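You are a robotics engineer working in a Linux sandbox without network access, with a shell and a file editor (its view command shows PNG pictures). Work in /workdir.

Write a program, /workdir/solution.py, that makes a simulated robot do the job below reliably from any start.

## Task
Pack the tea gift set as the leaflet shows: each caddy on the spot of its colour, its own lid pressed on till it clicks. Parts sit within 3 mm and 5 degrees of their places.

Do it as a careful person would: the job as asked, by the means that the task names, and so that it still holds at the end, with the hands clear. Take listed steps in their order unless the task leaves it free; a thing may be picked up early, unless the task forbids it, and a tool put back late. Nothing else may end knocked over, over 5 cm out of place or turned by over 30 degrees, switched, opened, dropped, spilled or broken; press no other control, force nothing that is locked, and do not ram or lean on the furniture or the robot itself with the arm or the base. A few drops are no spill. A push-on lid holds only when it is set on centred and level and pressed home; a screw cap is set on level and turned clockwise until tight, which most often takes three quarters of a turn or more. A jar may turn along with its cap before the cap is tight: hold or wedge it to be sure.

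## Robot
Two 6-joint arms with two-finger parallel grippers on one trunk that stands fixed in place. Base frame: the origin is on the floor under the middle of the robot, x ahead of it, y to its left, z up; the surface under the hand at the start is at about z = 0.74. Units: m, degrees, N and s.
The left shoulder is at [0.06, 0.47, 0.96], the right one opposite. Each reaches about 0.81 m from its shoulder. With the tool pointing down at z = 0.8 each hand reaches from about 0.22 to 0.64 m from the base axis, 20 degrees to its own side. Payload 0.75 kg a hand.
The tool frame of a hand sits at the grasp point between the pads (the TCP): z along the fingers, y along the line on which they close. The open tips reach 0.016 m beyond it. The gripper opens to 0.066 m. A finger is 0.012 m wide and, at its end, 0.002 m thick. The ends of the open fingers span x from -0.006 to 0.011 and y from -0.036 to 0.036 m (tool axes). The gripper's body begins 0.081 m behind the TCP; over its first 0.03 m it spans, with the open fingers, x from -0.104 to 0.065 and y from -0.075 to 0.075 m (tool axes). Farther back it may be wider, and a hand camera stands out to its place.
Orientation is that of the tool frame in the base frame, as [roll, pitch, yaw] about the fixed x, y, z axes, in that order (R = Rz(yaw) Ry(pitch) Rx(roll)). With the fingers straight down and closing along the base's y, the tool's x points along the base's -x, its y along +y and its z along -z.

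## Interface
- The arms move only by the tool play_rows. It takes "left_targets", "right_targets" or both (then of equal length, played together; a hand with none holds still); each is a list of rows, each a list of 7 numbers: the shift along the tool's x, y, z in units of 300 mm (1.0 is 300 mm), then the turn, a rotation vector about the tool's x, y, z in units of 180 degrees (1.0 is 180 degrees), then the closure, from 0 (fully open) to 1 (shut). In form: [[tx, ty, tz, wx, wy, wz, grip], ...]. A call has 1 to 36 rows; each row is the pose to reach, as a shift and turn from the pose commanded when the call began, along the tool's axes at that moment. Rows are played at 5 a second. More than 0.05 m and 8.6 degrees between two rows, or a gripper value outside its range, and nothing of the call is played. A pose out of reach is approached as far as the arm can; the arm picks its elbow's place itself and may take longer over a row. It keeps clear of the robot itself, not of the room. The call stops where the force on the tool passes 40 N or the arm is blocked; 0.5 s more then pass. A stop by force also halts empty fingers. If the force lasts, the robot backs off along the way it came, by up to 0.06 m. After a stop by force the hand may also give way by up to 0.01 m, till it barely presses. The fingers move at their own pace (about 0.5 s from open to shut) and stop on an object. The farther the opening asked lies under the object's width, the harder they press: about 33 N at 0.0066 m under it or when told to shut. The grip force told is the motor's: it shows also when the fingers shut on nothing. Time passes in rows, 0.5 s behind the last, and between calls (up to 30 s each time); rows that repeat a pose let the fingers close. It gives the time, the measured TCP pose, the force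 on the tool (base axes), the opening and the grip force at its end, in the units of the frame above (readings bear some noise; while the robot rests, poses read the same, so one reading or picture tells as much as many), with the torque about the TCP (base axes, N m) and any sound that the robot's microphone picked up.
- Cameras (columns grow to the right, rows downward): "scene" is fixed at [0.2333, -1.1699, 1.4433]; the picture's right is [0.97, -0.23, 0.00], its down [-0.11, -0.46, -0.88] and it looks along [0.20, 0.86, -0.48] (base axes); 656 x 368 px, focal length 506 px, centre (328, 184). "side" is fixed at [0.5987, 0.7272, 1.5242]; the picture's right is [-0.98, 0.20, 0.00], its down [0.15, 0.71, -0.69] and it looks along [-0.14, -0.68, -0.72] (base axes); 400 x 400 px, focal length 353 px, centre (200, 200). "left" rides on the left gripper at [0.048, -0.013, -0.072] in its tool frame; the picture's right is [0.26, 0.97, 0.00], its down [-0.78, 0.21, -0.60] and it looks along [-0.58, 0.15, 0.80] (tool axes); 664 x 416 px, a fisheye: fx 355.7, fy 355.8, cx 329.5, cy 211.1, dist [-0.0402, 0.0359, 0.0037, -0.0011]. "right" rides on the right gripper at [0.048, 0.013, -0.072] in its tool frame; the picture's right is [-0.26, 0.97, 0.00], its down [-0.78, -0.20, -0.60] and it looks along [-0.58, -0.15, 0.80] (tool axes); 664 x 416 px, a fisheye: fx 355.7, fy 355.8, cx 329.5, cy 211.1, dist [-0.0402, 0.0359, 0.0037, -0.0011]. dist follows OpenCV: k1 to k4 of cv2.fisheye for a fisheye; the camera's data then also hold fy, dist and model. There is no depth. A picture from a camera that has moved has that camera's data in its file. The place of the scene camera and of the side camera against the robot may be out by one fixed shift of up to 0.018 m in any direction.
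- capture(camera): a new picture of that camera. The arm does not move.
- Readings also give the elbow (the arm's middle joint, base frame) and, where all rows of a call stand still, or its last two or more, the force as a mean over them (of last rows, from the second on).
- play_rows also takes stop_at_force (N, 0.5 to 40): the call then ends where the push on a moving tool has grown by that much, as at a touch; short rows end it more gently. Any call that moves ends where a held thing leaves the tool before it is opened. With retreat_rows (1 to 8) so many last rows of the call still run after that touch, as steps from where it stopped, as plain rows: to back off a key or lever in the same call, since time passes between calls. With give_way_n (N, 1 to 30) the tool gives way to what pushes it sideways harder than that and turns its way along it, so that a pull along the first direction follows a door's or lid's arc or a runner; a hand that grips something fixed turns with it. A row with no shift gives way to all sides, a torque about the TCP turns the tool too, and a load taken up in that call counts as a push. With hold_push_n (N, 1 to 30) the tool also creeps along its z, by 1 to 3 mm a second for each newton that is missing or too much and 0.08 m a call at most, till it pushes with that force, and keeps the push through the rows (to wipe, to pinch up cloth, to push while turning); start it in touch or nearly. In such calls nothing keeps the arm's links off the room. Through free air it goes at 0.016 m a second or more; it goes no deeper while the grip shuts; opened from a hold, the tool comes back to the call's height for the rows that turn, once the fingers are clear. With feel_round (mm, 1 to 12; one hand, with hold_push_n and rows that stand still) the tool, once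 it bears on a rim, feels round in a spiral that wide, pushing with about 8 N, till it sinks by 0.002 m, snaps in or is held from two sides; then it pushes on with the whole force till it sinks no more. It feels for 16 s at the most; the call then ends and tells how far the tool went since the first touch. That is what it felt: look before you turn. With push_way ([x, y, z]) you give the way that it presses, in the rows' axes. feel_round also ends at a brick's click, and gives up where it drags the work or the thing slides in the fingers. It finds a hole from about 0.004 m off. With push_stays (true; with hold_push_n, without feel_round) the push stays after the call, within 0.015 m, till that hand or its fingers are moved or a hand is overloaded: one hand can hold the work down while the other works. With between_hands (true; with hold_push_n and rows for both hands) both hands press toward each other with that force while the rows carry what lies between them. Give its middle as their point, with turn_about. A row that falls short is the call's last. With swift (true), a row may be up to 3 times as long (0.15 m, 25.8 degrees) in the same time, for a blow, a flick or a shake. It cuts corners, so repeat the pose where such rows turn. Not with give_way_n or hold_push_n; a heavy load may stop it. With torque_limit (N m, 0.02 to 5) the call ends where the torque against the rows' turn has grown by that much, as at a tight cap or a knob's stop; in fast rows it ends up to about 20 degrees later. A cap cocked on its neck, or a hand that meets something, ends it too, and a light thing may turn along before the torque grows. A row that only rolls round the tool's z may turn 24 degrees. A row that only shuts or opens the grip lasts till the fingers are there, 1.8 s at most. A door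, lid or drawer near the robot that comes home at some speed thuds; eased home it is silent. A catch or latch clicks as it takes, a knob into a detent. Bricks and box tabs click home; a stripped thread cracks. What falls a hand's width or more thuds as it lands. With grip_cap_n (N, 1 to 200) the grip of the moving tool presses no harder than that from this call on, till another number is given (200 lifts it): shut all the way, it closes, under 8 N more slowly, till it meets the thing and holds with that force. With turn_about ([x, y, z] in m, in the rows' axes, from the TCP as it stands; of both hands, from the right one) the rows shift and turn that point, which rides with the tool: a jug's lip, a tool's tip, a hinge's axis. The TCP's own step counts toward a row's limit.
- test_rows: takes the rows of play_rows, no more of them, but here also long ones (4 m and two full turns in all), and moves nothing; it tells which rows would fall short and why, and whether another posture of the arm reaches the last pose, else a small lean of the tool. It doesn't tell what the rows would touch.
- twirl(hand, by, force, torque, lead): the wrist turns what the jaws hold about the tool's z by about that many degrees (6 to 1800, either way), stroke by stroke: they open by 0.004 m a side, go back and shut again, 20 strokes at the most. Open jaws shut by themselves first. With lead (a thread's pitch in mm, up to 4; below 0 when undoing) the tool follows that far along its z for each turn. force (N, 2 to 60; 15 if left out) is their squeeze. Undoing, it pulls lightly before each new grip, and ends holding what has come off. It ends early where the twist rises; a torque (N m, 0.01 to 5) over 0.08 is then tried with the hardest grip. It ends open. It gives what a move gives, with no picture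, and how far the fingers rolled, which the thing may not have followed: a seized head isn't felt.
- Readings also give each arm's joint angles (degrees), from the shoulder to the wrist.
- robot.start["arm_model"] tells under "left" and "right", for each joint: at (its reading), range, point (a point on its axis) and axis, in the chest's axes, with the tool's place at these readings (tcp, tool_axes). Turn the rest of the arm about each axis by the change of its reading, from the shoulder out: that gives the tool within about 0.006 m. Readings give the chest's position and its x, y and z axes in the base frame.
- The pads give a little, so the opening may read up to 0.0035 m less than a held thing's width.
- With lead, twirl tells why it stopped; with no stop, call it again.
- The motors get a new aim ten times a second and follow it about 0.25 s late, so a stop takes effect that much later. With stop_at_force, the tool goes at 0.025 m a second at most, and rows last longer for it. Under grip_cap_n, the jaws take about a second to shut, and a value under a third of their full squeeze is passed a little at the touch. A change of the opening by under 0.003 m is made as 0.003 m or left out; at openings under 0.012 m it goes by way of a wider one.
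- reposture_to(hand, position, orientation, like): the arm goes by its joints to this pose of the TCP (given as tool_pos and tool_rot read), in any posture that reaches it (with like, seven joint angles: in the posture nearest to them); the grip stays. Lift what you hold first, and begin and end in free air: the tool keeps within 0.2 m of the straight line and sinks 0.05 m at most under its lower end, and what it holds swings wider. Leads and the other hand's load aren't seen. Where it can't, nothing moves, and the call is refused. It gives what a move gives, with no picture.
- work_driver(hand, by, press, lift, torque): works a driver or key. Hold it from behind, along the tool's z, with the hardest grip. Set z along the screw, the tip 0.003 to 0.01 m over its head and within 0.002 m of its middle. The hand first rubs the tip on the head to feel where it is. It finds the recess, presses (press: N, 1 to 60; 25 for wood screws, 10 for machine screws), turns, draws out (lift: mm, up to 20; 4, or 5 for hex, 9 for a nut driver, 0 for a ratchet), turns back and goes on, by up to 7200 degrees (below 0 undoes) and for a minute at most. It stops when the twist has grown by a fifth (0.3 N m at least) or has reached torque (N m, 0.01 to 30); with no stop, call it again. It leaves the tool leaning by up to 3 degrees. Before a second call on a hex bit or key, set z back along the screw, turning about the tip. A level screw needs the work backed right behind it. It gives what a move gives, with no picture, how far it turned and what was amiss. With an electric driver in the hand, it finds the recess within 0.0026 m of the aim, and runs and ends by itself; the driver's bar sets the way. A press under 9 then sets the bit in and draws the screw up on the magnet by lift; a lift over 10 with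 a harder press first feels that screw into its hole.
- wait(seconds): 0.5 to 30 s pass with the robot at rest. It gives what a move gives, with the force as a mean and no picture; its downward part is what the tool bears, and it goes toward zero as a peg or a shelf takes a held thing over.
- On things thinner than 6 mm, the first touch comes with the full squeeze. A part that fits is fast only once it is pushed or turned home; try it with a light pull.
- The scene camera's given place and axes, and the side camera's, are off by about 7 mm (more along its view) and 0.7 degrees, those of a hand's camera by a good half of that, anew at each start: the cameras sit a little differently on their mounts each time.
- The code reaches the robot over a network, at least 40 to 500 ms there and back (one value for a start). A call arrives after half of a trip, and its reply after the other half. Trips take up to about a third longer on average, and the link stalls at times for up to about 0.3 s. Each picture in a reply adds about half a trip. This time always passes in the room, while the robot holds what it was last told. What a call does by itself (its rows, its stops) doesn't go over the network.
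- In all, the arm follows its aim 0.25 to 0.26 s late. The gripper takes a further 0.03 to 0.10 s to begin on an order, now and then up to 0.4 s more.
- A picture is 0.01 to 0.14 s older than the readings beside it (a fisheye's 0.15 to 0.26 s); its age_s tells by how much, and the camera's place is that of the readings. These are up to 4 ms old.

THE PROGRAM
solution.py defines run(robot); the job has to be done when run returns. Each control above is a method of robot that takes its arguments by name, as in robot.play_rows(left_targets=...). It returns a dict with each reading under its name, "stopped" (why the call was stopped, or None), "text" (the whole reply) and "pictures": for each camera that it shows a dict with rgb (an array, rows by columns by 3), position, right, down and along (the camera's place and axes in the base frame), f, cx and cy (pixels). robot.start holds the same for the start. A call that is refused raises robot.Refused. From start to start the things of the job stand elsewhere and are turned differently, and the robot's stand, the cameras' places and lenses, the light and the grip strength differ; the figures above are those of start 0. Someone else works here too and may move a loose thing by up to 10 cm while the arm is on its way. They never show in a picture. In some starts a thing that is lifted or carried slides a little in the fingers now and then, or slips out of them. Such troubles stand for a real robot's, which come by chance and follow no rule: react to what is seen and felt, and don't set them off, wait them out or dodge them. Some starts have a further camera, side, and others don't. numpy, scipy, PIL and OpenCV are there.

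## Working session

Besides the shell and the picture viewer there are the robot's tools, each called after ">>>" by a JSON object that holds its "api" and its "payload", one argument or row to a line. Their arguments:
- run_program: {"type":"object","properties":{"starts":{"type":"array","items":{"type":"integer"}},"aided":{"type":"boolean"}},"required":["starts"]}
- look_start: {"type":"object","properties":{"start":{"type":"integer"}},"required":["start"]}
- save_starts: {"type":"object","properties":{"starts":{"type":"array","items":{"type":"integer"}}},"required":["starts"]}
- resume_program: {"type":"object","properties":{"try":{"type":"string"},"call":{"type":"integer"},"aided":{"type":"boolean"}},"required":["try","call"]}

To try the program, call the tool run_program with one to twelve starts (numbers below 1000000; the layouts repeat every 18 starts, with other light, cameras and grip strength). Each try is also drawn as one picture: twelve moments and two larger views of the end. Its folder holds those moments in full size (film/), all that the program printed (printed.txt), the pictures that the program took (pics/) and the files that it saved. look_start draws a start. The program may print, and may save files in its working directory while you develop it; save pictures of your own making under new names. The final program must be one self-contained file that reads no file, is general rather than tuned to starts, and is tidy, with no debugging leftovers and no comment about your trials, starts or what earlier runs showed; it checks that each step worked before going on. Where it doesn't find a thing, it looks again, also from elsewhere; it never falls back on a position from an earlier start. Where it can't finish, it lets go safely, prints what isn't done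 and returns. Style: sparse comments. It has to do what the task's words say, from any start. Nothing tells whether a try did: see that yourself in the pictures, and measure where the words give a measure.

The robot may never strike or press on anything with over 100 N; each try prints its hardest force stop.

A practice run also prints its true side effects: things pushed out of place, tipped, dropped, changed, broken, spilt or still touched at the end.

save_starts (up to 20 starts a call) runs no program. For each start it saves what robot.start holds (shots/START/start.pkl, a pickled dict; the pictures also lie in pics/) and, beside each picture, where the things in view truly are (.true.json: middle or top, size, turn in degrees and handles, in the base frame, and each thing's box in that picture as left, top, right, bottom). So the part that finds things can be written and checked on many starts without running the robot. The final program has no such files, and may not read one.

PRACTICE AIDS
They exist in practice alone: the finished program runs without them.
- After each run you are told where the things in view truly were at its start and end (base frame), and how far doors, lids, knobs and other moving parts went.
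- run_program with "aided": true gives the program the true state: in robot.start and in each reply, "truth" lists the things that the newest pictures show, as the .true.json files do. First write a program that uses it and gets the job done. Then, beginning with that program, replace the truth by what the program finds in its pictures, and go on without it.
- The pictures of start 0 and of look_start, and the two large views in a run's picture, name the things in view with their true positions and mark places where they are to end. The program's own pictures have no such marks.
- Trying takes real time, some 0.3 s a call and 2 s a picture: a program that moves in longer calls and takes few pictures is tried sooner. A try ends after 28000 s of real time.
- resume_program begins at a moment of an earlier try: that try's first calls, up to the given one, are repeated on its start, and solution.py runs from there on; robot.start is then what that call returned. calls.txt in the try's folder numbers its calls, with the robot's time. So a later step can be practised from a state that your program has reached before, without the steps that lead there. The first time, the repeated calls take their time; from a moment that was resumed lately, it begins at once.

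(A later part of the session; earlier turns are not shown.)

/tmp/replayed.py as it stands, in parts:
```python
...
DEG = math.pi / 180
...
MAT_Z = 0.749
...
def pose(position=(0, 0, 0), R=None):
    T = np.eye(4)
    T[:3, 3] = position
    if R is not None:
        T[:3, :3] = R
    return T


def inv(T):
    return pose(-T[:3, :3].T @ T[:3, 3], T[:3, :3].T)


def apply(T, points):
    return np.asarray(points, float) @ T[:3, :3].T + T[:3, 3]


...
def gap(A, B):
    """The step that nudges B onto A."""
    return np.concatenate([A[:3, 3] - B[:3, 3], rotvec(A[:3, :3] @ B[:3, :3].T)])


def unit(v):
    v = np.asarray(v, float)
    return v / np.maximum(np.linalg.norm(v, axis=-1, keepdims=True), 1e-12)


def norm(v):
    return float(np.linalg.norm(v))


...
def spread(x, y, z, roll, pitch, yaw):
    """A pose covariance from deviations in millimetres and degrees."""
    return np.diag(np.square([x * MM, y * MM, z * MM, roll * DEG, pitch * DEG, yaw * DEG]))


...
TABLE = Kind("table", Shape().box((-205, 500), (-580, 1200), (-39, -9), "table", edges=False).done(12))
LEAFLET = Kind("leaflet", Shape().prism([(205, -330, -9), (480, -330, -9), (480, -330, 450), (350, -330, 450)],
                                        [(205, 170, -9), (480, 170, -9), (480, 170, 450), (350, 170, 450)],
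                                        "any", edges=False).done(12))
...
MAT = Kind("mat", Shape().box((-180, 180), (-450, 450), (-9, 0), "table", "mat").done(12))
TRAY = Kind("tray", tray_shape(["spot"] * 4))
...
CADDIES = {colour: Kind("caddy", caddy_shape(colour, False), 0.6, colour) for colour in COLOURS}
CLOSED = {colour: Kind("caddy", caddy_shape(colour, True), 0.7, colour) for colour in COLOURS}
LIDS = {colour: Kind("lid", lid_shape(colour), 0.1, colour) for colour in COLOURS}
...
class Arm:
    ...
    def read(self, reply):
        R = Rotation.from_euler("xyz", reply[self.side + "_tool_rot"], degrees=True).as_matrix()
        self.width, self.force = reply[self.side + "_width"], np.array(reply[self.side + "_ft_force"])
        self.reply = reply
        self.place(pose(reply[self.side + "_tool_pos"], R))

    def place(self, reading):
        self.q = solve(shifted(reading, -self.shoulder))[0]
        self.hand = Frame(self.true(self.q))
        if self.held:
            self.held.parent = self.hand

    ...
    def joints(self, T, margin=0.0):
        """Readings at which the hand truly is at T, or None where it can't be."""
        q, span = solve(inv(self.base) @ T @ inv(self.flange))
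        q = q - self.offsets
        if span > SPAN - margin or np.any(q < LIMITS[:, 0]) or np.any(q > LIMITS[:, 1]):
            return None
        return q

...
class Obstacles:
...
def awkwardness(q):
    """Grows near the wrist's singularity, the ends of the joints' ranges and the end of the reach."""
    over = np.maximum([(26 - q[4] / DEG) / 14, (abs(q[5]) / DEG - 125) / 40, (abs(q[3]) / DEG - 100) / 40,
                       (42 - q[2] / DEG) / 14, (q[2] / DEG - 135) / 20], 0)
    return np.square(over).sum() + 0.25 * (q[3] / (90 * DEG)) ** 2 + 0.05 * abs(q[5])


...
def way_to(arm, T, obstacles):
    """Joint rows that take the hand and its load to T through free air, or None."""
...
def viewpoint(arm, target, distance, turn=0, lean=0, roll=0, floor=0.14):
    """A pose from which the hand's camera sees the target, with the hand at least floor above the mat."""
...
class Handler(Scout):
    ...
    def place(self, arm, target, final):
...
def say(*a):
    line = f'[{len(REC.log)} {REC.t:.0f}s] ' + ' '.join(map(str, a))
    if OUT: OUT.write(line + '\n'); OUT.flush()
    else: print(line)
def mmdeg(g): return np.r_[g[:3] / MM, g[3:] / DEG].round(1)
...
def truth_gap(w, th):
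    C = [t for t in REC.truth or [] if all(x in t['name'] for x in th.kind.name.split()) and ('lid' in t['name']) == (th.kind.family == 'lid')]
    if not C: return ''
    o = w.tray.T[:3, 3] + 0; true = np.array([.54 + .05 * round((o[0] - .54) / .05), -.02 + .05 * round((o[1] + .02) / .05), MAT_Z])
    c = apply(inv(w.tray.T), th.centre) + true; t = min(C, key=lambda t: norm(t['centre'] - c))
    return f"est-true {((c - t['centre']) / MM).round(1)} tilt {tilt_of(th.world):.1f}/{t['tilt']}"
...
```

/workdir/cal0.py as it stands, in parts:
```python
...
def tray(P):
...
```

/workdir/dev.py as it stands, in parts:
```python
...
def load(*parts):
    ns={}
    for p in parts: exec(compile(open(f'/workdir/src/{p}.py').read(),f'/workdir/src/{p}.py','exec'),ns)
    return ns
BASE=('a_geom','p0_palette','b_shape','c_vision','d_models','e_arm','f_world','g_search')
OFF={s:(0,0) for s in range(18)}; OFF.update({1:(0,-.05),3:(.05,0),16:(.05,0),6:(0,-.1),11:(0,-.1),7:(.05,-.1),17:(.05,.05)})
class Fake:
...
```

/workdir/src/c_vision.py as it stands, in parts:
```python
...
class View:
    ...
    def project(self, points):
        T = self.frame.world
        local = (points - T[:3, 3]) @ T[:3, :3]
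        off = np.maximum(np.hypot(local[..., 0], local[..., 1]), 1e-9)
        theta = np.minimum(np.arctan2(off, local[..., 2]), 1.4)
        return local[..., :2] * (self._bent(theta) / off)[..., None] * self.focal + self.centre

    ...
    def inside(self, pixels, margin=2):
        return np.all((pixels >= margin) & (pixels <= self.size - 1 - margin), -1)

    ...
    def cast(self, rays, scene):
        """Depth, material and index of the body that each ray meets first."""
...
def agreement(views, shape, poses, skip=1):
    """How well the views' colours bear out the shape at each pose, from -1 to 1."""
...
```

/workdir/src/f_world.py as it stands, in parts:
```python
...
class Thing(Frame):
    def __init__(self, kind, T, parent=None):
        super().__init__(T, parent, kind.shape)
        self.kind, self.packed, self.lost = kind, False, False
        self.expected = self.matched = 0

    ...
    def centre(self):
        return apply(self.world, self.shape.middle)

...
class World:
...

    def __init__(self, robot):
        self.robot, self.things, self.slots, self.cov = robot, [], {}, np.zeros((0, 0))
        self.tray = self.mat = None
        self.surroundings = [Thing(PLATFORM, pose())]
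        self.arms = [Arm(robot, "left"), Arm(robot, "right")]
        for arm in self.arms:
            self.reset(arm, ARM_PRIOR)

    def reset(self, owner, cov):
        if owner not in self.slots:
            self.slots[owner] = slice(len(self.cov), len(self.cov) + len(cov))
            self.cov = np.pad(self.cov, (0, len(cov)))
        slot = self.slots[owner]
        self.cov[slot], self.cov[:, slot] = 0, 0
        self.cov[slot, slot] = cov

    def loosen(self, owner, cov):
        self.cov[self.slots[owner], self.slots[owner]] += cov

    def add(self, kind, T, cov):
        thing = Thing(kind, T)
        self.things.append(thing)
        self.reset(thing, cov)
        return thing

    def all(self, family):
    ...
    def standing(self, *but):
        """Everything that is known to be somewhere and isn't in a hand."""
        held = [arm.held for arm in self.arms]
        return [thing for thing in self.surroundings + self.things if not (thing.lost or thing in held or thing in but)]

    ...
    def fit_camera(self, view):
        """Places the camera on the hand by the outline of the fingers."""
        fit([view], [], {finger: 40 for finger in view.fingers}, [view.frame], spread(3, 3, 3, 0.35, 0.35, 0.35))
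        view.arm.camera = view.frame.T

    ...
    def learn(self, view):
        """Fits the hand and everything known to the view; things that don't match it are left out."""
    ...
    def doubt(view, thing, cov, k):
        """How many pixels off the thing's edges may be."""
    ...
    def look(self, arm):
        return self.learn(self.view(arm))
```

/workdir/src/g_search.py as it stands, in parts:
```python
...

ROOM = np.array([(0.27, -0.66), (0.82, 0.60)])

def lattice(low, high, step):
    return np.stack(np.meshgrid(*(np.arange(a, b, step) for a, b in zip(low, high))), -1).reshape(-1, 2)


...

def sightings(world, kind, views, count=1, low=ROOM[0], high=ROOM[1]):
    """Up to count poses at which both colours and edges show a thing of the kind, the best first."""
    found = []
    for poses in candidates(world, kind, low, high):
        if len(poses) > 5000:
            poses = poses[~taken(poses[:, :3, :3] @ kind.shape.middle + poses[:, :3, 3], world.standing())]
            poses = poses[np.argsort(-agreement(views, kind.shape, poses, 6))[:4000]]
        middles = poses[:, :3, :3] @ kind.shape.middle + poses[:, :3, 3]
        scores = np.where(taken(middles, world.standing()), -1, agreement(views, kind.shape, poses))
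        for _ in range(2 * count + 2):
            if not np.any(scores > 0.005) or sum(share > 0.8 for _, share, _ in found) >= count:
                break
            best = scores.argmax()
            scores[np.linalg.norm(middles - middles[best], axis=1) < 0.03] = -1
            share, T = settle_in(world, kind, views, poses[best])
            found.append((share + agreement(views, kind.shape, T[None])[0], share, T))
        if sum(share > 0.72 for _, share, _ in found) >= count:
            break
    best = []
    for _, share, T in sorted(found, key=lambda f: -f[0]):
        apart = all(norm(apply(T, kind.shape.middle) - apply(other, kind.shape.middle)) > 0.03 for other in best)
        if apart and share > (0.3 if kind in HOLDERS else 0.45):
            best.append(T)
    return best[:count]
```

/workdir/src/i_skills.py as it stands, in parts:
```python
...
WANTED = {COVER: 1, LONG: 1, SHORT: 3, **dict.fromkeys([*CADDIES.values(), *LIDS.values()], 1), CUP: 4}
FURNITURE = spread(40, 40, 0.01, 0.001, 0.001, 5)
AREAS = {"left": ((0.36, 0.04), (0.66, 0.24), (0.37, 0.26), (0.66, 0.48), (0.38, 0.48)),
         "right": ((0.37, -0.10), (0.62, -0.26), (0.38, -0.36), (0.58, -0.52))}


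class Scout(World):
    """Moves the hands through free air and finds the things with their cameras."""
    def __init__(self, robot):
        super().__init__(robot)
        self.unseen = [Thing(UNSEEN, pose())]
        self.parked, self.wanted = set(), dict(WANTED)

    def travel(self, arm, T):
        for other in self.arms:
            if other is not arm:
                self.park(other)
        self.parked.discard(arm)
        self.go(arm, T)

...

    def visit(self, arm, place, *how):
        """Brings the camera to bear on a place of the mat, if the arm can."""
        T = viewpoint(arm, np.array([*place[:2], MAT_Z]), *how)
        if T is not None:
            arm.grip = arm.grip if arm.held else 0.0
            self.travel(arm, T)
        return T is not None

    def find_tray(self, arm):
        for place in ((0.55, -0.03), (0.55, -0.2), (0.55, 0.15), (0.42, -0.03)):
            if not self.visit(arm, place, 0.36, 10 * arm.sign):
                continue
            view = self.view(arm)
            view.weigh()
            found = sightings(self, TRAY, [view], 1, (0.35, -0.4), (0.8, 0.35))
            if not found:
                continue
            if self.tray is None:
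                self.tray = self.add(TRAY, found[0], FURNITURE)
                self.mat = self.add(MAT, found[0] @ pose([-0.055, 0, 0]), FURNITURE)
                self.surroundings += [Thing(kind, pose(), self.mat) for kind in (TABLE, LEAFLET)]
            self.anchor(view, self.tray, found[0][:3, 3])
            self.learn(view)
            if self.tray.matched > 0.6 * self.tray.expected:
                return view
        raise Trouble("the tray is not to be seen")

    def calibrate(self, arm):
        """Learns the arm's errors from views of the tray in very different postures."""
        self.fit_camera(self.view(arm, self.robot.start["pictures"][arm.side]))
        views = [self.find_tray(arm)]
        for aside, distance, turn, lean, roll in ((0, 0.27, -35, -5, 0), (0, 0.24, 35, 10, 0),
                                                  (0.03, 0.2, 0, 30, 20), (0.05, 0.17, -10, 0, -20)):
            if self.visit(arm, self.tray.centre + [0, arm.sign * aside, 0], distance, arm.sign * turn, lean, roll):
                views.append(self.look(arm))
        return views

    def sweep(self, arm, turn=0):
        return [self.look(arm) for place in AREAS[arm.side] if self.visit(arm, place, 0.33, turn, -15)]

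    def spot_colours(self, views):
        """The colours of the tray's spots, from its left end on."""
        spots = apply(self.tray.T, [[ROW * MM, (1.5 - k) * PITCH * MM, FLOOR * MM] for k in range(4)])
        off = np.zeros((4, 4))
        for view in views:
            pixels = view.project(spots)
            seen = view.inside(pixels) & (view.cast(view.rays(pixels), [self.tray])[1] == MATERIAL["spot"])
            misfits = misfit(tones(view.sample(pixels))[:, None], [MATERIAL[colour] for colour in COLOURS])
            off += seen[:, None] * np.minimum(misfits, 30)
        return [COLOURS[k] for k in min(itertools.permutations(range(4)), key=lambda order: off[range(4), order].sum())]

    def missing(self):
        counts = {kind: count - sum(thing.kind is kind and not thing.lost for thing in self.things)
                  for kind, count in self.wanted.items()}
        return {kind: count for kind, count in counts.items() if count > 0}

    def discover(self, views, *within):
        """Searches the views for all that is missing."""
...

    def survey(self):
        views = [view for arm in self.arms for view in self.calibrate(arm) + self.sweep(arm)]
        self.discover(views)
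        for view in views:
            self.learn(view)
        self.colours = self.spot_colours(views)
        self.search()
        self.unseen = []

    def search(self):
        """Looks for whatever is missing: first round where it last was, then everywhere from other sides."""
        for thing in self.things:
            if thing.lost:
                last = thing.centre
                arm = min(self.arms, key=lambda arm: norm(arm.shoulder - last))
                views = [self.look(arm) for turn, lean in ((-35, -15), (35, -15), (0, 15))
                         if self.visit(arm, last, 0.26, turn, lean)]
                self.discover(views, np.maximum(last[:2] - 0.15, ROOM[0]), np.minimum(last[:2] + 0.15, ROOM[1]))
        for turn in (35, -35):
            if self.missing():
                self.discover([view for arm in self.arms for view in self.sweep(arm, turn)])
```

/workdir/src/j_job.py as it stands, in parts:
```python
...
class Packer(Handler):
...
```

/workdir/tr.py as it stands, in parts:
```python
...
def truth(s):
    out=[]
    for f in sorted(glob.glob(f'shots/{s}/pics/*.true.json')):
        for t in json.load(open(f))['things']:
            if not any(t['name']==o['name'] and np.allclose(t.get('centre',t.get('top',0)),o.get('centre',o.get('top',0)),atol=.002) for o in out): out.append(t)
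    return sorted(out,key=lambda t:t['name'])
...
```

```bash
cd /workdir && cat exp/log.py exp/only.py replay.py mk.sh dev.py; cat t20.py
```

```text
# ---- dev only
import pickle, os, re, time, traceback
np.set_printoptions(precision=1, suppress=True, linewidth=200)
START = int((re.findall(r'start(\d+)', os.getcwd()) or [0])[-1])
import sys
def tag(name):
    f=sys._getframe(2); N=[]
    while f: N.append(f.f_code.co_name); f=f.f_back
    return (name,*[n for n in N[::-1] if n in ('survey','search','pick','place','recover','inspect','watch','travel','settle','jaws','check_hold','carry','line_up','press','rest','release','withdraw','park','sync','sits')])
class Rec:
    def __init__(s, r): s.r, s.start, s.log, s.truth, s.t = r, r.start, [], {}, 0
    def __getattr__(s, n):
        def call(**k):
            try: rep = getattr(s.r, n)(**k)
            except s.r.Refused as e:
                say('REFUSED', n, e); raise
            s.log.append((n, k, {**rep, 'tag': tag(n), 'pictures': {c: {a: b for a, b in p.items() if a != 'rgb'} for c, p in (rep.get('pictures') or {}).items()}}))
            s.t = rep.get('time', s.t)
            if rep.get('truth'): s.truth = rep['truth']
            if rep.get('stopped'): say('STOP', n, rep['stopped'])
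            extra = [l for l in rep['text'].split('\n') if not re.match(r'(time|left[_ ]|right[_ ]|chest|picture|truth|$)', l)]
            if extra and n != 'capture': say('TEXT', ' | '.join(extra)[:160])
            return rep
        return call if n != 'Refused' else s.r.Refused
OUT = open('dev.txt', 'w') if 'NOFILE' not in globals() else None
def say(*a):
    line = f'[{POS.i if "POS" in globals() else len(REC.log)} {REC.t:.0f}s] ' + ' '.join(map(str, a))
    if OUT: OUT.write(line + '\n'); OUT.flush()
    else: print(line)
def mmdeg(g): return np.r_[g[:3] / MM, g[3:] / DEG].round(1)
def wrap(cls, name, after=None, before=None):
    f = getattr(cls, name)
    def g(self, *a, **k):
        b = before(self, *a, **k) if before else None
        try: r = f(self, *a, **k)
        except Trouble as e:
            pass
            raise
        if after: after(self, b, r, *a, **k)
        return r
    setattr(cls, name, g)
def truth_gap(w, th):
    C = [t for t in REC.truth or [] if all(x in t['name'] for x in th.kind.name.split()) and ('lid' in t['name']) == (th.kind.family == 'lid')]
    if not C: return ''
    o = w.tray.T[:3, 3] + 0; true = np.array([.54 + .05 * round((o[0] - .54) / .05), -.02 + .05 * round((o[1] + .02) / .05), MAT_Z])
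    c = apply(inv(w.tray.T), th.centre) + true; t = min(C, key=lambda t: norm(t['centre'] - c))
    return f"est-true {((c - t['centre']) / MM).round(1)} tilt {tilt_of(th.world):.1f}/{t['tilt']}"
def held_state(w, b, r, arm):
    th = arm.held; say(' hold', f'{th.matched}/{th.expected}', 'moved', mmdeg(gap(th.T, b)), f'w {arm.width * 1e3:.1f}', truth_gap(w, th))
def released(w, b, r, arm, target):
    say(' released', f'{b.matched}/{b.expected}', 'off', mmdeg(gap(b.T, aligned(b.kind, target.world, b.T))), truth_gap(w, b))
wrap(Handler, 'pick', before=lambda w, th, hop: say('PICK', th.kind.name, hop.arm.side, f'lean {180 - tilt_of(hop.grip.T):.0f} x {hop.grip.T[0, 3] * 1e3:.0f} cost {hop.cost:.1f}', 'final' if hop.final else f'relay {(hop.target[:3, 3] * 1e3).round()}', 'at', (th.centre * 1e3).round(), 'q', (hop.arm.joints(hop.hand) / DEG).round()))
wrap(Handler, 'watch', before=lambda w, arm, th: th.T, after=lambda w, b, r, arm, th: say(' watch', f'{th.matched}/{th.expected}', 'moved', mmdeg(gap(th.T, b)), truth_gap(w, th)))
wrap(Handler, 'check_hold', before=lambda w, arm: arm.held.T, after=held_state)
wrap(Handler, 'release', before=lambda w, arm, t: arm.held, after=released)
wrap(Handler, 'place'); wrap(Scout, 'go'); wrap(Handler, 'withdraw')
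wrap(Packer, 'sits', after=lambda w, b, r, th, goal: say('SITS' if r else 'NOT SEATED', th.kind.name, np.array(misplacement(th, goal)) * [1e3, 1e3, 1], truth_gap(w, th)))
_must = must
def must(c, o):
    if not c: say('TROUBLE', o)
    _must(c, o)
wrap(Scout, 'discover', before=lambda w, *a: (set(t for t in w.things if not t.lost), time.process_time()), after=lambda w, b, r, *a: say('FOUND', [(t.kind.name, *(t.centre[:2] * 1e3).round().astype(int).tolist(), round(tilt_of(t.T))) for t in w.things if t not in b[0] and not t.lost and t.kind in w.wanted], 'missing', [k.name for k in w.missing()], f'{time.process_time() - b[1]:.0f}s'))
wrap(Arm, 'settle', before=lambda a, *x: len(REC.log), after=lambda a, b, r, T, *x: say('  settle', len(REC.log) - b, mmdeg(gap(a.hand.T, T))))
wrap(Arm, 'press', after=lambda a, b, r, T, F, p: say('  press', F, mmdeg(gap(a.hand.T, T)), 'F', a.reply.get(a.side + '_mean force'), 'q', (a.q / DEG).round()))
wrap(Arm, 'rest', before=lambda a: a.hand.T, after=lambda a, b, r: say('  rest', mmdeg(gap(a.hand.T, b))))
wrap(Arm, 'jaws', before=lambda a, o: a.hand.T, after=lambda a, b, r, o: say('  jaws', f'{o * 1e3:.0f} -> {a.width * 1e3:.1f}', a.reply[a.side + '_finger_force'], mmdeg(gap(a.hand.T, b))))
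_run = run
def run(robot):
    global REC
    REC = Rec(robot)
    try: _run(REC)
    except Exception:
        say('CRASH', ' / '.join(l.strip() for l in traceback.format_exc().split('\n') if 'File' in l or l[:1] not in ' ')[-700:]); print('CRASH')
    finally:
        if OUT: pickle.dump((robot.start, REC.log), open('calls.pkl', 'wb'))
_steps = Packer.steps
def steps(self):
    S = list(_steps(self)); k = (START // 18) % 10
    return {0: S, 1: S, 2: S[:4], 3: [S[4], S[7], S[8], S[11]], 4: S[12:], 5: S[:4] + S[16:], 6: S[4:12]}.get(k, S)
Packer.steps = steps
"""Replays a run's calls offline. own=True uses the run's own solution.py, else the current src."""
import pickle,glob,os,sys,re,numpy as np,cv2
from dev import drawv
from mont import montage
class End(BaseException): pass
def tag(name):
    f=sys._getframe(2); N=[]
    while f: N.append(f.f_code.co_name); f=f.f_back
    N=[n for n in N[::-1] if n in ('survey','search','pick','place','recover','inspect','watch','travel','settle','jaws','check_hold','carry','line_up','press','rest','release','withdraw','park','sync','sits')]
    return (name,*N)
class Replay:
    class Refused(Exception): pass
    def __init__(s,run,upto=10**9):
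        s.start,s.log=pickle.load(open(run+'/calls.pkl','rb')); s.i=0; s.upto=upto; s.own=True; s.seen=[]; s.tags=[l[2].get('tag') for l in s.log]
        s.files={}; fs=sorted(f for f in glob.glob(run+'/pics/*.png') if not os.path.basename(f).startswith('000')); fs.sort(key=lambda f:int(os.path.basename(f).split('_')[0])); k=0
        for i,(n,kw,rep) in enumerate(s.log):
            for c in rep['pictures']: s.files[i,c]=fs[k]; k+=1
    def reply(s,i):
        n,kw,rep=s.log[i]
        return {**rep,'pictures':{c:{**p,'rgb':cv2.imread(s.files[i,c])[:,:,::-1].copy()} for c,p in rep['pictures'].items()}}
    def __getattr__(s,name):
        def call(**k):
            t=tag(name)
            if s.own: s.seen.append(t)
            elif s.i<len(s.log) and s.tags[s.i]!=t:
                same=[j for j in range(s.i-1,max(s.i-8,0),-1) if s.tags[j]==t]
                ahead=[j for j in range(s.i,min(s.i+14,len(s.log))) if s.tags[j]==t]
                if same and all(x[0]==t[0] or x[1:3]==t[1:3] for x in s.tags[same[0]:s.i]) and len({x[1:3] for x in s.tags[same[0]:s.i]})==1:
                    return s.reply(max(j for j in range(s.i) if s.log[j][0]==name))
                if not ahead: print('DIVERGED at',s.i+1,t,s.tags[s.i]); raise End
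                s.i=ahead[0]
            if s.i>=min(len(s.log),s.upto): raise End
            if s.log[s.i][0]!=name: print('DIVERGED at',s.i+1,name,s.log[s.i][0]); raise End
            s.i+=1; return s.reply(s.i-1)
        return call
def namespace(run,own=True,extra=('exp/log.py','exp/only.py')):
    ns={'NOFILE':1}
    if own: src=open(run+'/solution.py').read()
    else: src=''.join(open(f'/workdir/src/{p}.py').read() for p in open('/workdir/mkall.sh').read().split('mk.sh')[1].split('"')[0].split())+''.join(open('/workdir/'+e).read() for e in extra)
    cwd=os.getcwd(); os.chdir(run); open('/tmp/replayed.py','w').write(src)
    exec(compile(src,'/tmp/replayed.py','exec'),ns); os.chdir(cwd)
    return ns
def play(run,upto=10**9,own=True,draw=(),quiet=True,ns=None,hook=None,scale=1.5):
    ns=ns or namespace(run,own); R=Replay(run,upto); shots={}; box={}
    if not own:
        R.own=False
        if R.tags[0] is None:
            if not os.path.exists(run+'/tags.pkl'):
                n0=namespace(run); n0['say']=lambda *a:None; n0['print']=lambda *a:None; R0=Replay(run)
                try: n0['run'](R0)
                except End: pass
                pickle.dump(R0.seen,open(run+'/tags.pkl','wb'))
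            R.tags=pickle.load(open(run+'/tags.pkl','rb')); R.log=R.log[:len(R.tags)]
    ns['POS']=R
    if quiet: ns['say']=lambda *a:None
    W=ns['World']; learn=W.learn; init=W.__init__
    def init2(self,*a): box['w']=self; init(self,*a)
    def learn2(self,view,*a,**k):
        r=learn(self,view,*a,**k); box['view']=view
        if R.i in draw: shots[R.i]=drawv(view,getattr(view,'edges',[]),scale)
        if hook: hook(R.i,self,view)
        return r
    W.learn=learn2; W.__init__=init2
    try: ns['run'](R)
    except End: pass
    W.learn=learn; W.__init__=init
    return ns,box.get('w'),box.get('view'),shots
if __name__=='__main__':
    run=sys.argv[1]; draw=[int(a) for a in sys.argv[2].split(',')]; own='cur' not in sys.argv
    ns,w,v,shots=play(run,max(draw),own,draw,quiet='say' not in sys.argv,scale=1.5 if len(draw)<=4 else 1)
    montage(list(shots.values()),2 if len(shots)<=4 else 3,'v/r.png',1.0,list(shots))
#!/bin/bash
# usage: mk.sh parts... (names in src/ or paths) -> solution.py
cd /workdir; : > solution.py
for p in "$@"; do if [ -f src/$p.py ]; then cat src/$p.py >> solution.py; else cat $p >> solution.py; fi; done
python -c "import ast;ast.parse(open('/workdir/solution.py').read())" && wc -l solution.py
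import pickle,numpy as np,cv2,glob,time,sys,os,json
np.set_printoptions(precision=4,suppress=True,linewidth=200)
def load(*parts):
    ns={}
    for p in parts: exec(compile(open(f'/workdir/src/{p}.py').read(),f'/workdir/src/{p}.py','exec'),ns)
    return ns
BASE=('a_geom','p0_palette','b_shape','c_vision','d_models','e_arm','f_world','g_search')
OFF={s:(0,0) for s in range(18)}; OFF.update({1:(0,-.05),3:(.05,0),16:(.05,0),6:(0,-.1),11:(0,-.1),7:(.05,-.1),17:(.05,.05)})
class Fake:
    def __init__(s,start): s.start=start
def drawv(view,edges=None,scale=1.5,gamma=0.75):
    im=cv2.resize((255*(view.raw[:,:,::-1]/255.)**gamma).astype(np.uint8),None,fx=scale,fy=scale,interpolation=cv2.INTER_CUBIC)
    for e in (edges if edges is not None else view.edges):
        if e.view is not view or not len(e.points): continue
        T=e.body.world; px=view.project(e.points@T[:3,:3].T+T[:3,3]); ok=np.zeros(len(px),int)
        ok[e.found]=1+(np.abs(e.residuals()[0])<1.5)
        for p,o in zip(px,ok): cv2.circle(im,tuple(np.round(((p+.5)*scale-.5)*16).astype(int)),int(12*scale),[(0,0,255),(0,255,255),(0,255,0)][o],-1,cv2.LINE_AA,4)
    return im
from dev import *
globals().update(load(*BASE,'h_plan'))
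from tr import truth
def build(s):
    start=pickle.load(open(f'shots/{s}/start.pkl','rb')); w=World(Fake(start)); o=np.array([*OFF[s],MAT_Z]); c=spread(1,1,1,1,1,1)
    w.tray=w.add(TRAY,pose(o+[.54,-.02,0]),c); w.mat=w.add(MAT,w.tray.T@pose([-.055,0,0]),c); w.surroundings+=[Thing(TABLE,pose(),w.mat),Thing(LEAFLET,pose(),w.mat)]
    for t in truth(s):
        n=t['name'].split(); p=np.array(t['centre'])
        if 'divider' in n:
            k=LONG if 'long' in n else SHORT; T=pose([*p[:2],MAT_Z],rot_z(t['yaw'])); w.add(k,T,c); w.add(HOLDERS[k],T,c)
        elif 'cover' in n: w.add(COVER,pose([*p[:2],MAT_Z],rot_z(t['yaw'])),c)
        else:
            k=CUP if 'cup' in n else LIDS[n[0]] if 'lid' in n else CADDIES[n[0]]
            if t['tilt']>45: T=lying_poses(k,w.mat,p[None,:2])[0 if p[0]>.7 else 4]
            else:
                T=standing_poses(k,w.mat,p[None,:2])[0]
                for _ in range(3): T=standing_poses(k,w.mat,(T[:3,3]+p-apply(T,k.shape.middle))[None,:2])[0] if t['tilt']>1 else T
            w.add(k,T,c)
    return w
def setq(arm,T): arm.q=arm.joints(T); arm.hand=Frame(T)
def sim(s):
    w=build(s); tr=w.tray.T; by=lambda k:[t for t in w.things if t.kind is k]
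    jobs=[(by(LONG)[0],tr@pose([0,0,.008],rot_z(90)))]+[(t,tr@pose([0,k*.066,.008])) for t,k in zip(by(SHORT)[::-1],(-1,0,1))]
    for F,z in((CADDIES,.008),(LIDS,.0555)): jobs+=[(by(F[c])[0],tr@pose([.033,(1.5-k)*.066,z])) for k,c in enumerate(COLOURS) if by(F[c])]
    jobs+=[(t,tr@pose([-.033,(k-1.5)*.066,.008])) for k,t in enumerate(sorted(by(CUP),key=lambda t:t.T[1,3]))]+[(by(COVER)[0],tr@pose([0,0,.008],rot_z(90)))]
    out=[]; t00=time.time(); worst=0
    for th,goal in jobs:
        o=th.kind.name.split()[-1][:3]+':'
        for n in range(4):
            t0=time.time(); hop=route(w,th,goal,lambda:0); worst=max(worst,time.time()-t0)
            if hop is None: o+='NONE'; break
            arm=hop.arm; o+=f"{arm.side[0]}{180-tilt_of(hop.grip.T):.0f}({hop.cost:.1f})"
            ob=Obstacles(w.standing(th)); setq(arm,shifted(hop.hand,UP*rise_for(th.kind,False))); arm.width=hop.grip.width
            th.T=inv(hop.hand)@th.T; th.parent=arm.hand; arm.held=th; r=rise_for(th.kind,hop.final)
            c,H=stance(arm,th.kind,hop.target,inv(th.T),arm.width,r,ob); t0=time.time(); p=way_to(arm,shifted(H,r*UP),ob) if H is not None else None; worst=max(worst,time.time()-t0)
            if p is None: o+='!WAY'
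            arm.held=None; th.parent=None; th.T=hop.target
            if hop.final: break
        th.T=goal; out.append(o)
    print(s,' '.join(out),f'[{time.time()-t00:.0f}s {worst:.1f}]',flush=True)
if __name__=='__main__':
    for s in sys.argv[1:]: sim(int(s))
```

View /workdir/start0/pics/000_scene.png

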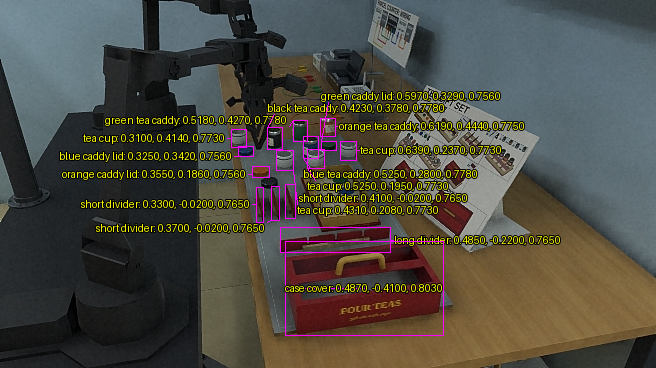

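```bash
cd /workdir && ls runs && cat tr.py mont.py && cat runs/013_start108/dev.txt | cut -c1-400 | head -30; ls shots
```

```text
002_start0
003_start0
003_start1
003_start17
003_start7
004_start0
004_start2
005_start0
006_start0
007_start0
008_start19
008_start21
009_start18
009_start19
009_start20
009_start22
009_start23
009_start24
009_start25
009_start26
009_start27
010_start1
011_start36
011_start54
011_start72
012_start36
013_start108
013_start36
013_start72
013_start90
import json,glob,numpy as np
def truth(s):
    out=[]
    for f in sorted(glob.glob(f'shots/{s}/pics/*.true.json')):
        for t in json.load(open(f))['things']:
            if not any(t['name']==o['name'] and np.allclose(t.get('centre',t.get('top',0)),o.get('centre',o.get('top',0)),atol=.002) for o in out): out.append(t)
    return sorted(out,key=lambda t:t['name'])
if __name__=='__main__':
  import sys
  for s in sys.argv[1:]:
    print('---',s)
    for t in truth(s): print('  ',t['name'],t.get('centre'),t['size'],t.get('yaw'),t.get('tilt'),{k:v for k,v in t.items() if k not in('name','centre','size','yaw','tilt','box','foot_top_z')})
import cv2,numpy as np,sys
def montage(ims,cols,out,scale=1.0,labels=None):
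    ims=[cv2.resize(i,None,fx=scale,fy=scale,interpolation=cv2.INTER_CUBIC if scale>1 else cv2.INTER_AREA) for i in ims]
    h=max(i.shape[0] for i in ims); w=max(i.shape[1] for i in ims)
    rows=(len(ims)+cols-1)//cols
    M=np.zeros((h*rows,w*cols,3),np.uint8)
    for k,i in enumerate(ims):
        i=i.copy()
        if labels: cv2.putText(i,str(labels[k]),(4,18),0,0.6,(0,255,255),2)
        M[k//cols*h:k//cols*h+i.shape[0],k%cols*w:k%cols*w+i.shape[1]]=i
    cv2.imwrite(out,M)
if __name__=='__main__':
    import os
    out,cols,scale=sys.argv[1],int(sys.argv[2]),float(sys.argv[3]); fs=sys.argv[4:]
    montage([cv2.imread(f) for f in fs],cols,out,scale,[os.path.basename(f)[:-4] for f in fs])
[42 96s] FOUND [('cover', 494, -406, 0), ('long divider', 490, -216, 0), ('short divider', 413, -16, 0), ('short divider', 373, -17, 0), ('short divider', 334, -17, 0), ('green caddy', 422, 383, 0), ('blue caddy', 526, 286, 0), ('green lid', 597, 335, 0), ('blue lid', 325, 345, 0), ('orange lid', 356, 189, 0), ('black lid', 374, 114, 0), ('cup', 432, 212, 0), ('cup', 526, 200, 0), ('cup', 640, 243
[62 180s] FOUND [('orange caddy', 621, 458, 8)] missing ['black caddy', 'cup'] 9s
[82 244s] FOUND [] missing ['black caddy', 'cup'] 5s
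[82 244s] CRASH Traceback (most recent call last): / File "solution.py", line 1867, in run / File "solution.py", line 1794, in run / File "solution.py", line 1874, in steps / File "solution.py", line 1742, in steps / IndexError: list index out of range
0
1
10
11
12
13
14
15
16
17
2
3
4
5
6
7
8
9
```

```bash
cd /workdir && cat > /tmp/ext.py <<'E'
import sys; sys.path.insert(0,'/workdir')
from tr import truth
from dev import OFF
import numpy as np
for s in range(18):
    o=np.array(OFF[s]); P=np.array([np.array(t['centre'][:2])-o for t in truth(s) if 'divider' not in t['name'] and 'cover' not in t['name']])
    c=[t for t in truth(s) if 'cover' in t['name']][0]
    print(s,len(P),P.min(0).round(3),P.max(0).round(3),'cover',(np.array(c['centre'][:2])-o).round(3),c['yaw'],[ (t['name'][:9],round(t['tilt'])) for t in truth(s) if t['tilt']>1])
E
python /tmp/ext.py; cat runs/013_start108/calls.txt | head -50 | cut -c1-120
```

```text
0 11 [0.31  0.186] [0.639 0.444] cover [ 0.487 -0.41 ] -1.0 [('orange te', 19)]
1 11 [ 0.321 -0.136] [0.679 0.488] cover [ 0.518 -0.407] 172.0 [('blue cadd', 12), ('blue tea ', 19), ('orange ca', 14), ('tea cup', 87)]
2 11 [0.349 0.122] [0.643 0.449] cover [ 0.474 -0.38 ] -15.0 [('green cad', 18)]
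3 11 [0.31  0.107] [0.714 0.453] cover [ 0.477 -0.434] -74.0 [('blue tea ', 17), ('green tea', 13), ('tea cup', 87)]
4 11 [0.316 0.099] [0.652 0.446] cover [ 0.434 -0.406] -121.0 [('green cad', 13), ('orange te', 19)]
5 11 [0.309 0.105] [0.638 0.453] cover [ 0.509 -0.43 ] 77.0 [('black tea', 13), ('green cad', 20)]
6 11 [0.333 0.089] [0.661 0.45 ] cover [ 0.45  -0.424] 33.0 [('blue tea ', 18), ('tea cup', 6)]
7 11 [0.307 0.116] [0.642 0.444] cover [ 0.537 -0.432] 113.0 [('blue tea ', 19)]
8 11 [0.312 0.164] [0.658 0.473] cover [ 0.546 -0.396] -173.0 [('blue cadd', 14), ('orange te', 19)]
9 11 [0.352 0.12 ] [0.647 0.482] cover [ 0.524 -0.356] -20.0 [('orange ca', 17), ('tea cup', 87)]
10 11 [0.307 0.122] [0.662 0.437] cover [ 0.479 -0.442] -136.0 [('blue cadd', 18)]
11 11 [0.336 0.125] [0.633 0.444] cover [ 0.513 -0.407] 141.0 [('black tea', 19), ('green cad', 16)]
12 11 [0.325 0.173] [0.656 0.45 ] cover [ 0.536 -0.415] -42.0 [('green cad', 15), ('tea cup', 4)]
13 11 [0.324 0.117] [0.658 0.449] cover [ 0.466 -0.427] -59.0 [('orange ca', 12)]
14 11 [0.362 0.16 ] [0.657 0.451] cover [ 0.541 -0.379] -165.0 [('green cad', 17), ('orange te', 14), ('tea cup', 3)]
15 11 [0.309 0.127] [0.626 0.474] cover [ 0.584 -0.363] 176.0 [('tea cup', 87)]
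16 11 [0.333 0.123] [0.643 0.448] cover [ 0.488 -0.4  ] 172.0 [('black tea', 16), ('blue cadd', 19), ('blue tea ', 18)]
17 11 [0.313 0.116] [0.645 0.482] cover [ 0.457 -0.429] -136.0 [('blue cadd', 16), ('tea cup', 87)]
1 1.0 s reposture_to
2 4.9 s play_rows
3 5.9 s reposture_to
4 9.4 s play_rows
5 9.8 s capture
6 14.9 s play_rows
7 15.2 s capture
8 20.3 s play_rows
9 20.7 s capture
10 25.4 s play_rows
11 25.8 s capture
12 29.2 s play_rows
13 29.6 s capture
14 33.0 s play_rows
15 33.4 s capture
16 38.0 s play_rows
17 38.3 s capture
18 42.0 s play_rows
19 42.4 s capture
20 47.0 s play_rows
21 47.4 s capture
22 51.2 s play_rows
23 51.6 s capture
24 54.4 s play_rows
25 59.1 s play_rows
26 59.4 s capture
27 64.3 s play_rows
28 64.7 s capture
29 70.2 s play_rows
30 70.5 s capture
31 74.5 s play_rows
32 74.9 s capture
33 79.6 s play_rows
34 79.9 s capture
35 83.4 s play_rows
36 83.8 s capture
37 88.0 s play_rows
38 88.3 s capture
39 92.1 s play_rows
40 92.5 s capture
41 96.2 s play_rows
42 96.6 s capture
43 131.0 s play_rows
44 136.7 s play_rows
45 137.1 s capture
46 141.5 s play_rows
47 141.8 s capture
48 145.6 s play_rows
49 146.1 s capture
50 150.8 s play_rows
```

```bash
cd /workdir && git init -q . 2>/dev/null; printf 'runs\nshots\npics\nv\nstart0\n*.pkl\n__pycache__\n' > .gitignore; git add -A >/dev/null; git commit -qm "before survey rewrite" ; python - <<'E'
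import re
p='/workdir/src/i_skills.py'; s=open(p).read()
s=s.replace('''AREAS = {"left": ((0.36, 0.04), (0.66, 0.24), (0.37, 0.26), (0.66, 0.48), (0.38, 0.48)),
         "right": ((0.37, -0.10), (0.62, -0.26), (0.38, -0.36), (0.58, -0.52))}
''','''

def coverage(view, hand, points):
    """How well the view's camera shows points with the hand at a pose, from 0 to 1."""
    seen = apply(view.frame.parent.T @ inv(hand), points)
    distance = np.linalg.norm(seen - view.eye, axis=1)
    clear = view.inside(view.project(seen), 25) & np.isinf(view.cast(unit(seen - view.eye), [])[0])
    steep = (apply(hand, view.frame.T[:3, 3])[2] - points[:, 2]) / distance
    return clear * np.minimum(0.33 / distance, 1) ** 2 * np.minimum(steep / 0.8, 1) ** 2
''')
s=s.replace('''                self.mat = self.add(MAT, found[0] @ pose([-0.055, 0, 0]), FURNITURE)
''','''                self.mat = self.add(MAT, found[0] @ pose([-0.055, 0, 0]), spread(4, 4, 0, 0, 0, 0.5), self.tray)
''')
s=s.replace('''FURNITURE = spread(40, 40, 0.01, 0.001, 0.001, 5)
''','')
s=s.replace('self.add(TRAY, found[0], FURNITURE)','self.add(TRAY, found[0], spread(40, 40, 0.01, 0.001, 0.001, 5))')
s=s.replace('''        self.parked, self.wanted = set(), dict(WANTED)
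''','''        self.parked, self.wanted = set(), dict(WANTED)
        self.random = np.random.default_rng(1)
        self.first_views = {arm: self.view(arm, robot.start["pictures"][arm.side]) for arm in self.arms}
''')
s=s.replace('''        self.fit_camera(self.view(arm, self.robot.start["pictures"][arm.side]))
''','''        self.fit_camera(self.first_views[arm])
''')
a=s.index('    def sweep('); b=s.index('    def spot_colours')
s=s[:a]+'''    def sweep(self, arm, places, views=(), distance=0.31):
        """Takes further views till each place has been seen well about twice."""
        points = np.column_stack([places, np.full(len(places), MAT_Z + 0.02)])
        seen = sum((coverage(view, view.frame.parent.T, points) for view in views), np.zeros(len(points)))
        hands = [viewpoint(arm, target, distance, *self.random.uniform((-45, -25, -25), (45, 15, 25)))
                 for target in self.random.choice(points, 150)]
        hands = [T for T in hands if T is not None and awkwardness(arm.joints(T)) < 2]
        gains = np.array([coverage(self.first_views[arm], T, points) for T in hands]).reshape(-1, len(points))
        chosen, taken_now = [], []
        while len(gains) and len(chosen) < 9:
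            worth = (np.sqrt(np.minimum(seen + gains, 1.8)) - np.sqrt(np.minimum(seen, 1.8))).sum(1)
            best = worth.argmax()
            if worth[best] < min(4, 0.05 * len(points)):
                break
            chosen.append(hands[best])
            seen += gains[best]
            gains[[norm(T[:3, 3] - hands[best][:3, 3]) < 0.07 for T in hands]] = 0
        while chosen:
            T = chosen.pop(np.argmin([np.abs(arm.joints(T, -0.01) - arm.q).max() for T in chosen]))
            if self.reach(arm, T):
                taken_now.append(self.look(arm))
        return taken_now

    def area(self, arm):
        """The arm's half of the mat and of the table round it."""
        ys = sorted([-0.02 * arm.sign, 0.54 * arm.sign])
        return apply(self.mat.T, np.pad(lattice((-0.2, ys[0]), (0.27, ys[1]), 0.03), ((0, 0), (0, 1))))[:, :2]

'''+s[b:]
s=s.replace('''    def visit(self, arm, place, *how):
        """Brings the camera to bear on a place of the mat, if the arm can."""
        T = viewpoint(arm, np.array([*place[:2], MAT_Z]), *how)
        if T is not None:
            arm.grip = arm.grip if arm.held else 0.0
            self.travel(arm, T)
        return T is not None
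''','''    def reach(self, arm, T):
        """Goes to a viewpoint, if there is a way."""
        if T is None or not way_to(arm, T, Obstacles(self.standing() + self.unseen)):
            return False
        arm.grip = arm.grip if arm.held else 0.0
        self.travel(arm, T)
        return True

    def visit(self, arm, place, *how):
        return self.reach(arm, viewpoint(arm, np.array([*place[:2], MAT_Z]), *how))
''')
a=s.index('    def survey(')
s=s[:a]+'''    def survey(self):
        views = []
        for arm in self.arms:
            views += self.calibrate(arm)
            views += self.sweep(arm, self.area(arm), views)
        self.discover(views)
        for view in views:
            self.learn(view)
        self.colours = self.spot_colours(views)
        self.search()
        self.unseen = []

    def search(self):
        """Looks for whatever is missing: first round where it last was, then everywhere."""
        for thing in self.things:
            if thing.lost:
                last = thing.centre[:2]
                arm = min(self.arms, key=lambda arm: norm(arm.shoulder[:2] - last))
                near = lattice(last - 0.12, last + 0.121, 0.03)
                self.discover(self.sweep(arm, near[np.linalg.norm(near - last, axis=1) < 0.125], (), 0.26),
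                              last - 0.17, last + 0.17)
        for arm in 2 * self.arms:
            if self.missing():
                self.discover(self.sweep(arm, self.area(arm)))
'''
open(p,'w').write(s)

p='/workdir/src/f_world.py'; s=open(p).read()
s=s.replace('''    def add(self, kind, T, cov):
        thing = Thing(kind, T)
        self.things.append(thing)
        self.reset(thing, cov)
        return thing
''','''    def add(self, kind, T, cov, beside=None):
        """A new thing; one placed beside another shares that one's doubt."""
        thing = Thing(kind, T)
        self.things.append(thing)
        self.reset(thing, 0 * cov)
        if beside:
            self.cov[self.slots[thing]] = self.cov[self.slots[beside]]
            self.cov[:, self.slots[thing]] = self.cov[:, self.slots[beside]]
        self.loosen(thing, cov)
        return thing
''')
open(p,'w').write(s)

p='/workdir/src/g_search.py'; s=open(p).read()
s=s.replace('''def sightings(''','''def likeliest(kind, views, T):
    """The kind's colour variant that the views bear out best at T."""
    variants = next((kinds.values() for kinds in (CADDIES, CLOSED, LIDS) if kind in kinds.values()), [kind])
    return max(variants, key=lambda variant: agreement(views, variant.shape, T[None])[0])


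def sightings(''')
s=s.replace('''            found.append((share + agreement(views, kind.shape, T[None])[0], share, T))
''','''            if likeliest(kind, views, T) is kind:
                found.append((share + agreement(views, kind.shape, T[None])[0], share, T))
''')
s=s.replace("ROOM = np.array([(0.27, -0.66), (0.82, 0.60)])","ROOM = np.array([(0.26, -0.68), (0.84, 0.62)])")
open(p,'w').write(s)

p='/workdir/src/j_job.py'; s=open(p).read()
s=s.replace('''    def __init__(self, robot):
        super().__init__(robot)
        self.random = np.random.default_rng(1)

''','')
open(p,'w').write(s)
E
cat > exp/survey_only.py <<'E'
def steps(self):
    t = self.tray.T; say('MAT', mmdeg(gap(self.mat.T, t @ pose([-.055, 0, 0]))), self.colours)
    for th in self.things:
        if th.kind in self.wanted: say('THING', th.kind.name, truth_gap(self, th))
    return []
Packer.steps = steps
E
cat > /tmp/cov.py <<'E'
import sys; sys.path.insert(0,'/workdir')
from dev import *
ns=load(*BASE,'h_plan','i_skills'); globals().update(ns)
s=0
start=pickle.load(open(f'shots/{s}/start.pkl','rb')); w=Scout(Fake(start)); o=np.array([*OFF[s],MAT_Z]); c=spread(1,1,1,1,1,1)
w.tray=w.add(TRAY,pose(o+[.54,-.02,0]),c); w.mat=w.add(MAT,w.tray.T@pose([-.055,0,0]),c); w.surroundings+=[Thing(TABLE,pose(),w.mat),Thing(LEAFLET,pose(),w.mat)]
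H=[]
def reach(arm,T):
    ok=bool(way_to(arm,T,Obstacles(w.standing()+w.unseen))); print(arm.side,T[:3,3].round(2),(arm.joints(T)/DEG).round(),ok)
    if ok: arm.q=arm.joints(T); H.append(T)
    return ok
w.reach=reach; w.look=lambda a:None
for arm in w.arms:
    H.clear(); t=time.time(); P=w.area(arm); w.sweep(arm,P); print(time.time()-t)
    pts=np.c_[P,np.full(len(P),MAT_Z+.02)]; print(sum(coverage(w.first_views[arm],T,pts) for T in H).reshape(-1,16).round(1))
E
export OMP_NUM_THREADS=1; python /tmp/cov.py
```

```text
left [0.27 0.17 0.98] [-55.   4. 100.  -0.  77. -42.] True
left [0.48 0.24 0.99] [-26.  29.  61.  -6.  95. -55.] True
left [0.54 0.33 0.99] [-15.  35.  52.  -3.  99. -42.] True
left [0.41 0.29 0.99] [-26.  13.  87.  -1.  90.   0.] True
left [0.33 0.26 0.99] [-42.   5.  97.   7.  88.  23.] True
left [0.56 0.23 0.97] [-26.  35.  57.   1.  80.   4.] True
left [0.5  0.1  0.97] [-39.  44.  40.  -2.  87.  39.] True
left [0.32 0.03 0.99] [-58.  40.  43.  -4. 103. -53.] True
0.29674267768859863
[[1.5 2.5 2.2 2.3 2.4 1.3 1.7 2.6 2.4 2.5 1.7 1.3 1.1 1.1 0.9 0.4]
 [1.6 3.2 2.9 2.9 2.4 2.4 2.9 3.2 3.  2.7 2.5 2.3 1.5 1.2 0.5 0.7]
 [2.5 3.5 3.1 3.1 2.5 2.5 2.9 3.5 3.2 3.  2.7 2.8 2.4 2.1 1.6 1.3]
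 [2.6 3.4 2.4 2.3 2.5 3.3 3.  3.8 3.5 3.2 4.1 3.  2.7 2.3 2.4 1.6]
 [2.7 3.6 3.6 3.6 2.7 2.4 2.1 1.9 3.6 4.8 4.4 3.1 2.8 3.7 2.1 1.7]
 [2.  3.7 3.7 3.7 2.7 2.5 2.3 1.9 3.3 3.9 4.6 3.2 4.7 3.4 2.8 2.2]
 [2.  3.9 3.9 3.8 2.8 2.6 2.3 2.8 3.4 4.1 3.7 4.3 4.  3.4 2.8 2.3]
 [2.  4.  3.9 3.9 1.9 2.6 3.2 3.9 3.5 4.1 3.8 3.4 2.8 3.6 3.  1.8]
 [1.9 2.9 3.9 3.8 2.9 2.8 3.6 3.9 3.5 3.2 3.9 3.1 2.9 2.6 2.3 1.9]
 [2.8 2.8 3.8 3.7 3.6 3.8 3.6 3.4 3.1 2.6 4.4 4.1 2.9 1.8 1.6 1.9]
 [2.7 2.7 3.7 3.6 4.5 3.8 3.6 2.5 2.4 3.2 4.1 4.1 2.8 2.6 2.2 1.8]
 [2.6 2.6 2.5 4.4 3.5 3.  3.5 2.5 3.3 3.2 4.  2.8 2.6 2.5 2.2 1.8]
 [1.5 2.4 3.3 4.3 3.4 3.4 2.9 3.8 4.1 3.8 4.5 4.2 3.5 3.2 2.8 2.5]
 [2.1 2.1 2.1 4.  3.9 3.3 3.9 3.8 3.6 3.4 3.2 4.1 3.8 3.4 2.9 2.4]
 [1.8 1.8 1.8 2.8 3.7 4.1 4.  3.7 2.6 2.4 3.1 3.8 3.5 3.  2.7 2.3]
 [1.5 1.6 1.6 2.6 3.5 4.3 3.  3.5 2.5 2.3 2.2 3.  2.7 2.3 2.  1.7]
 [1.1 1.3 1.3 3.2 3.2 4.  2.8 2.5 3.1 2.2 2.  2.6 2.4 2.1 1.8 1.5]
 [0.9 0.9 1.8 2.8 2.8 2.2 2.8 2.3 2.8 2.6 1.8 2.3 2.1 1.8 1.6 1.4]
 [1.2 1.3 1.4 2.4 2.5 2.  2.  2.2 1.1 2.3 2.1 2.  1.8 1.6 1.4 1. ]]
right [ 0.32 -0.25  0.99] [ 38.   2. 101.   2.  82.  25.] True
right [ 0.32 -0.43  0.99] [ 12.  -2. 108.  -4.  96.   7.] True
right [ 0.56 -0.36  0.99] [11. 37. 49.  4. 98. 44.] True
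right [ 0.6  -0.27  0.97] [21. 42. 45. -2. 85. 26.] True
right [ 0.36 -0.1   0.99] [ 54.  41.  43.  -7. 116.   1.] True
right [ 0.49 -0.14  0.98] [ 37.  43.  39.  -1.  99. -14.] True
right [ 0.43 -0.34  0.99] [ 24.  15.  84. -10.  93. -56.] True
0.3113062381744385
[[1.4 1.8 1.8 1.8 1.8 1.8 1.8 1.7 0.7 1.1 1.7 1.5 1.5 1.4 0.8 0.4]
 [1.9 2.  2.  2.1 2.1 2.  2.  1.6 1.3 1.2 2.  2.5 1.9 1.7 1.4 0.5]
 [1.7 2.2 2.3 2.3 2.3 2.2 2.2 2.6 2.5 3.2 3.  2.8 2.2 2.  1.7 1.1]
 [1.8 1.8 2.5 2.5 2.5 2.4 1.8 2.9 3.8 3.6 3.4 2.7 2.5 2.2 1.4 1.3]
 [1.9 1.9 1.9 1.8 2.7 2.6 3.2 3.1 4.  3.8 3.6 3.  3.  2.6 1.6 1.4]
 [2.  2.  1.9 1.9 2.8 2.  3.3 3.2 3.1 3.9 4.  3.8 3.6 2.9 1.7 2.2]
 [2.  3.  3.  3.  2.9 2.4 2.3 3.9 3.7 4.4 4.1 4.4 3.8 3.5 3.1 2.7]
 [3.  2.  2.  2.  3.  3.4 3.2 3.  3.8 3.5 4.9 4.6 3.9 3.6 2.3 2. ]
 [3.  3.  2.  2.  2.7 2.6 3.3 3.1 2.8 2.5 4.2 3.9 3.3 2.1 1.9 1.7]
 [2.9 2.  2.  2.  2.8 2.7 2.6 2.5 2.2 3.5 3.3 4.  3.4 3.2 1.7 1.6]
 [1.9 1.9 2.  2.9 2.9 2.8 2.7 2.5 2.3 3.  2.8 4.  3.2 2.9 2.7 1.7]
 [0.9 1.9 1.9 2.9 2.9 2.8 2.7 2.5 3.3 2.4 2.2 2.  3.2 3.  2.7 2.5]
 [1.8 1.8 2.8 2.9 2.9 2.8 2.7 2.5 2.5 2.3 2.2 2.  2.7 2.9 2.  1.9]
 [1.7 2.7 3.5 2.8 2.8 2.7 2.6 3.4 3.2 2.2 2.1 1.9 1.8 2.1 1.9 0.8]
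 [2.  2.  2.7 1.7 1.7 2.6 3.5 3.3 3.  2.8 2.5 2.3 2.6 2.4 1.8 1.5]
 [2.  2.  2.6 1.6 1.6 2.6 2.6 3.1 2.9 2.7 2.4 2.2 1.9 2.6 1.9 1.9]
 [1.9 1.9 2.4 1.5 2.5 2.5 2.5 2.4 2.7 2.6 2.3 2.1 1.8 2.1 1.8 1.5]
 [1.9 0.9 2.2 2.4 2.4 2.4 2.3 2.3 2.2 2.1 2.2 1.6 1.4 1.9 1.6 1.3]
 [1.8 1.1 2.  2.3 2.3 2.3 1.2 2.2 2.1 1.6 1.4 1.3 1.3 1.6 1.4 1.2]]bash: git: command not found
bash: git: command not found
```

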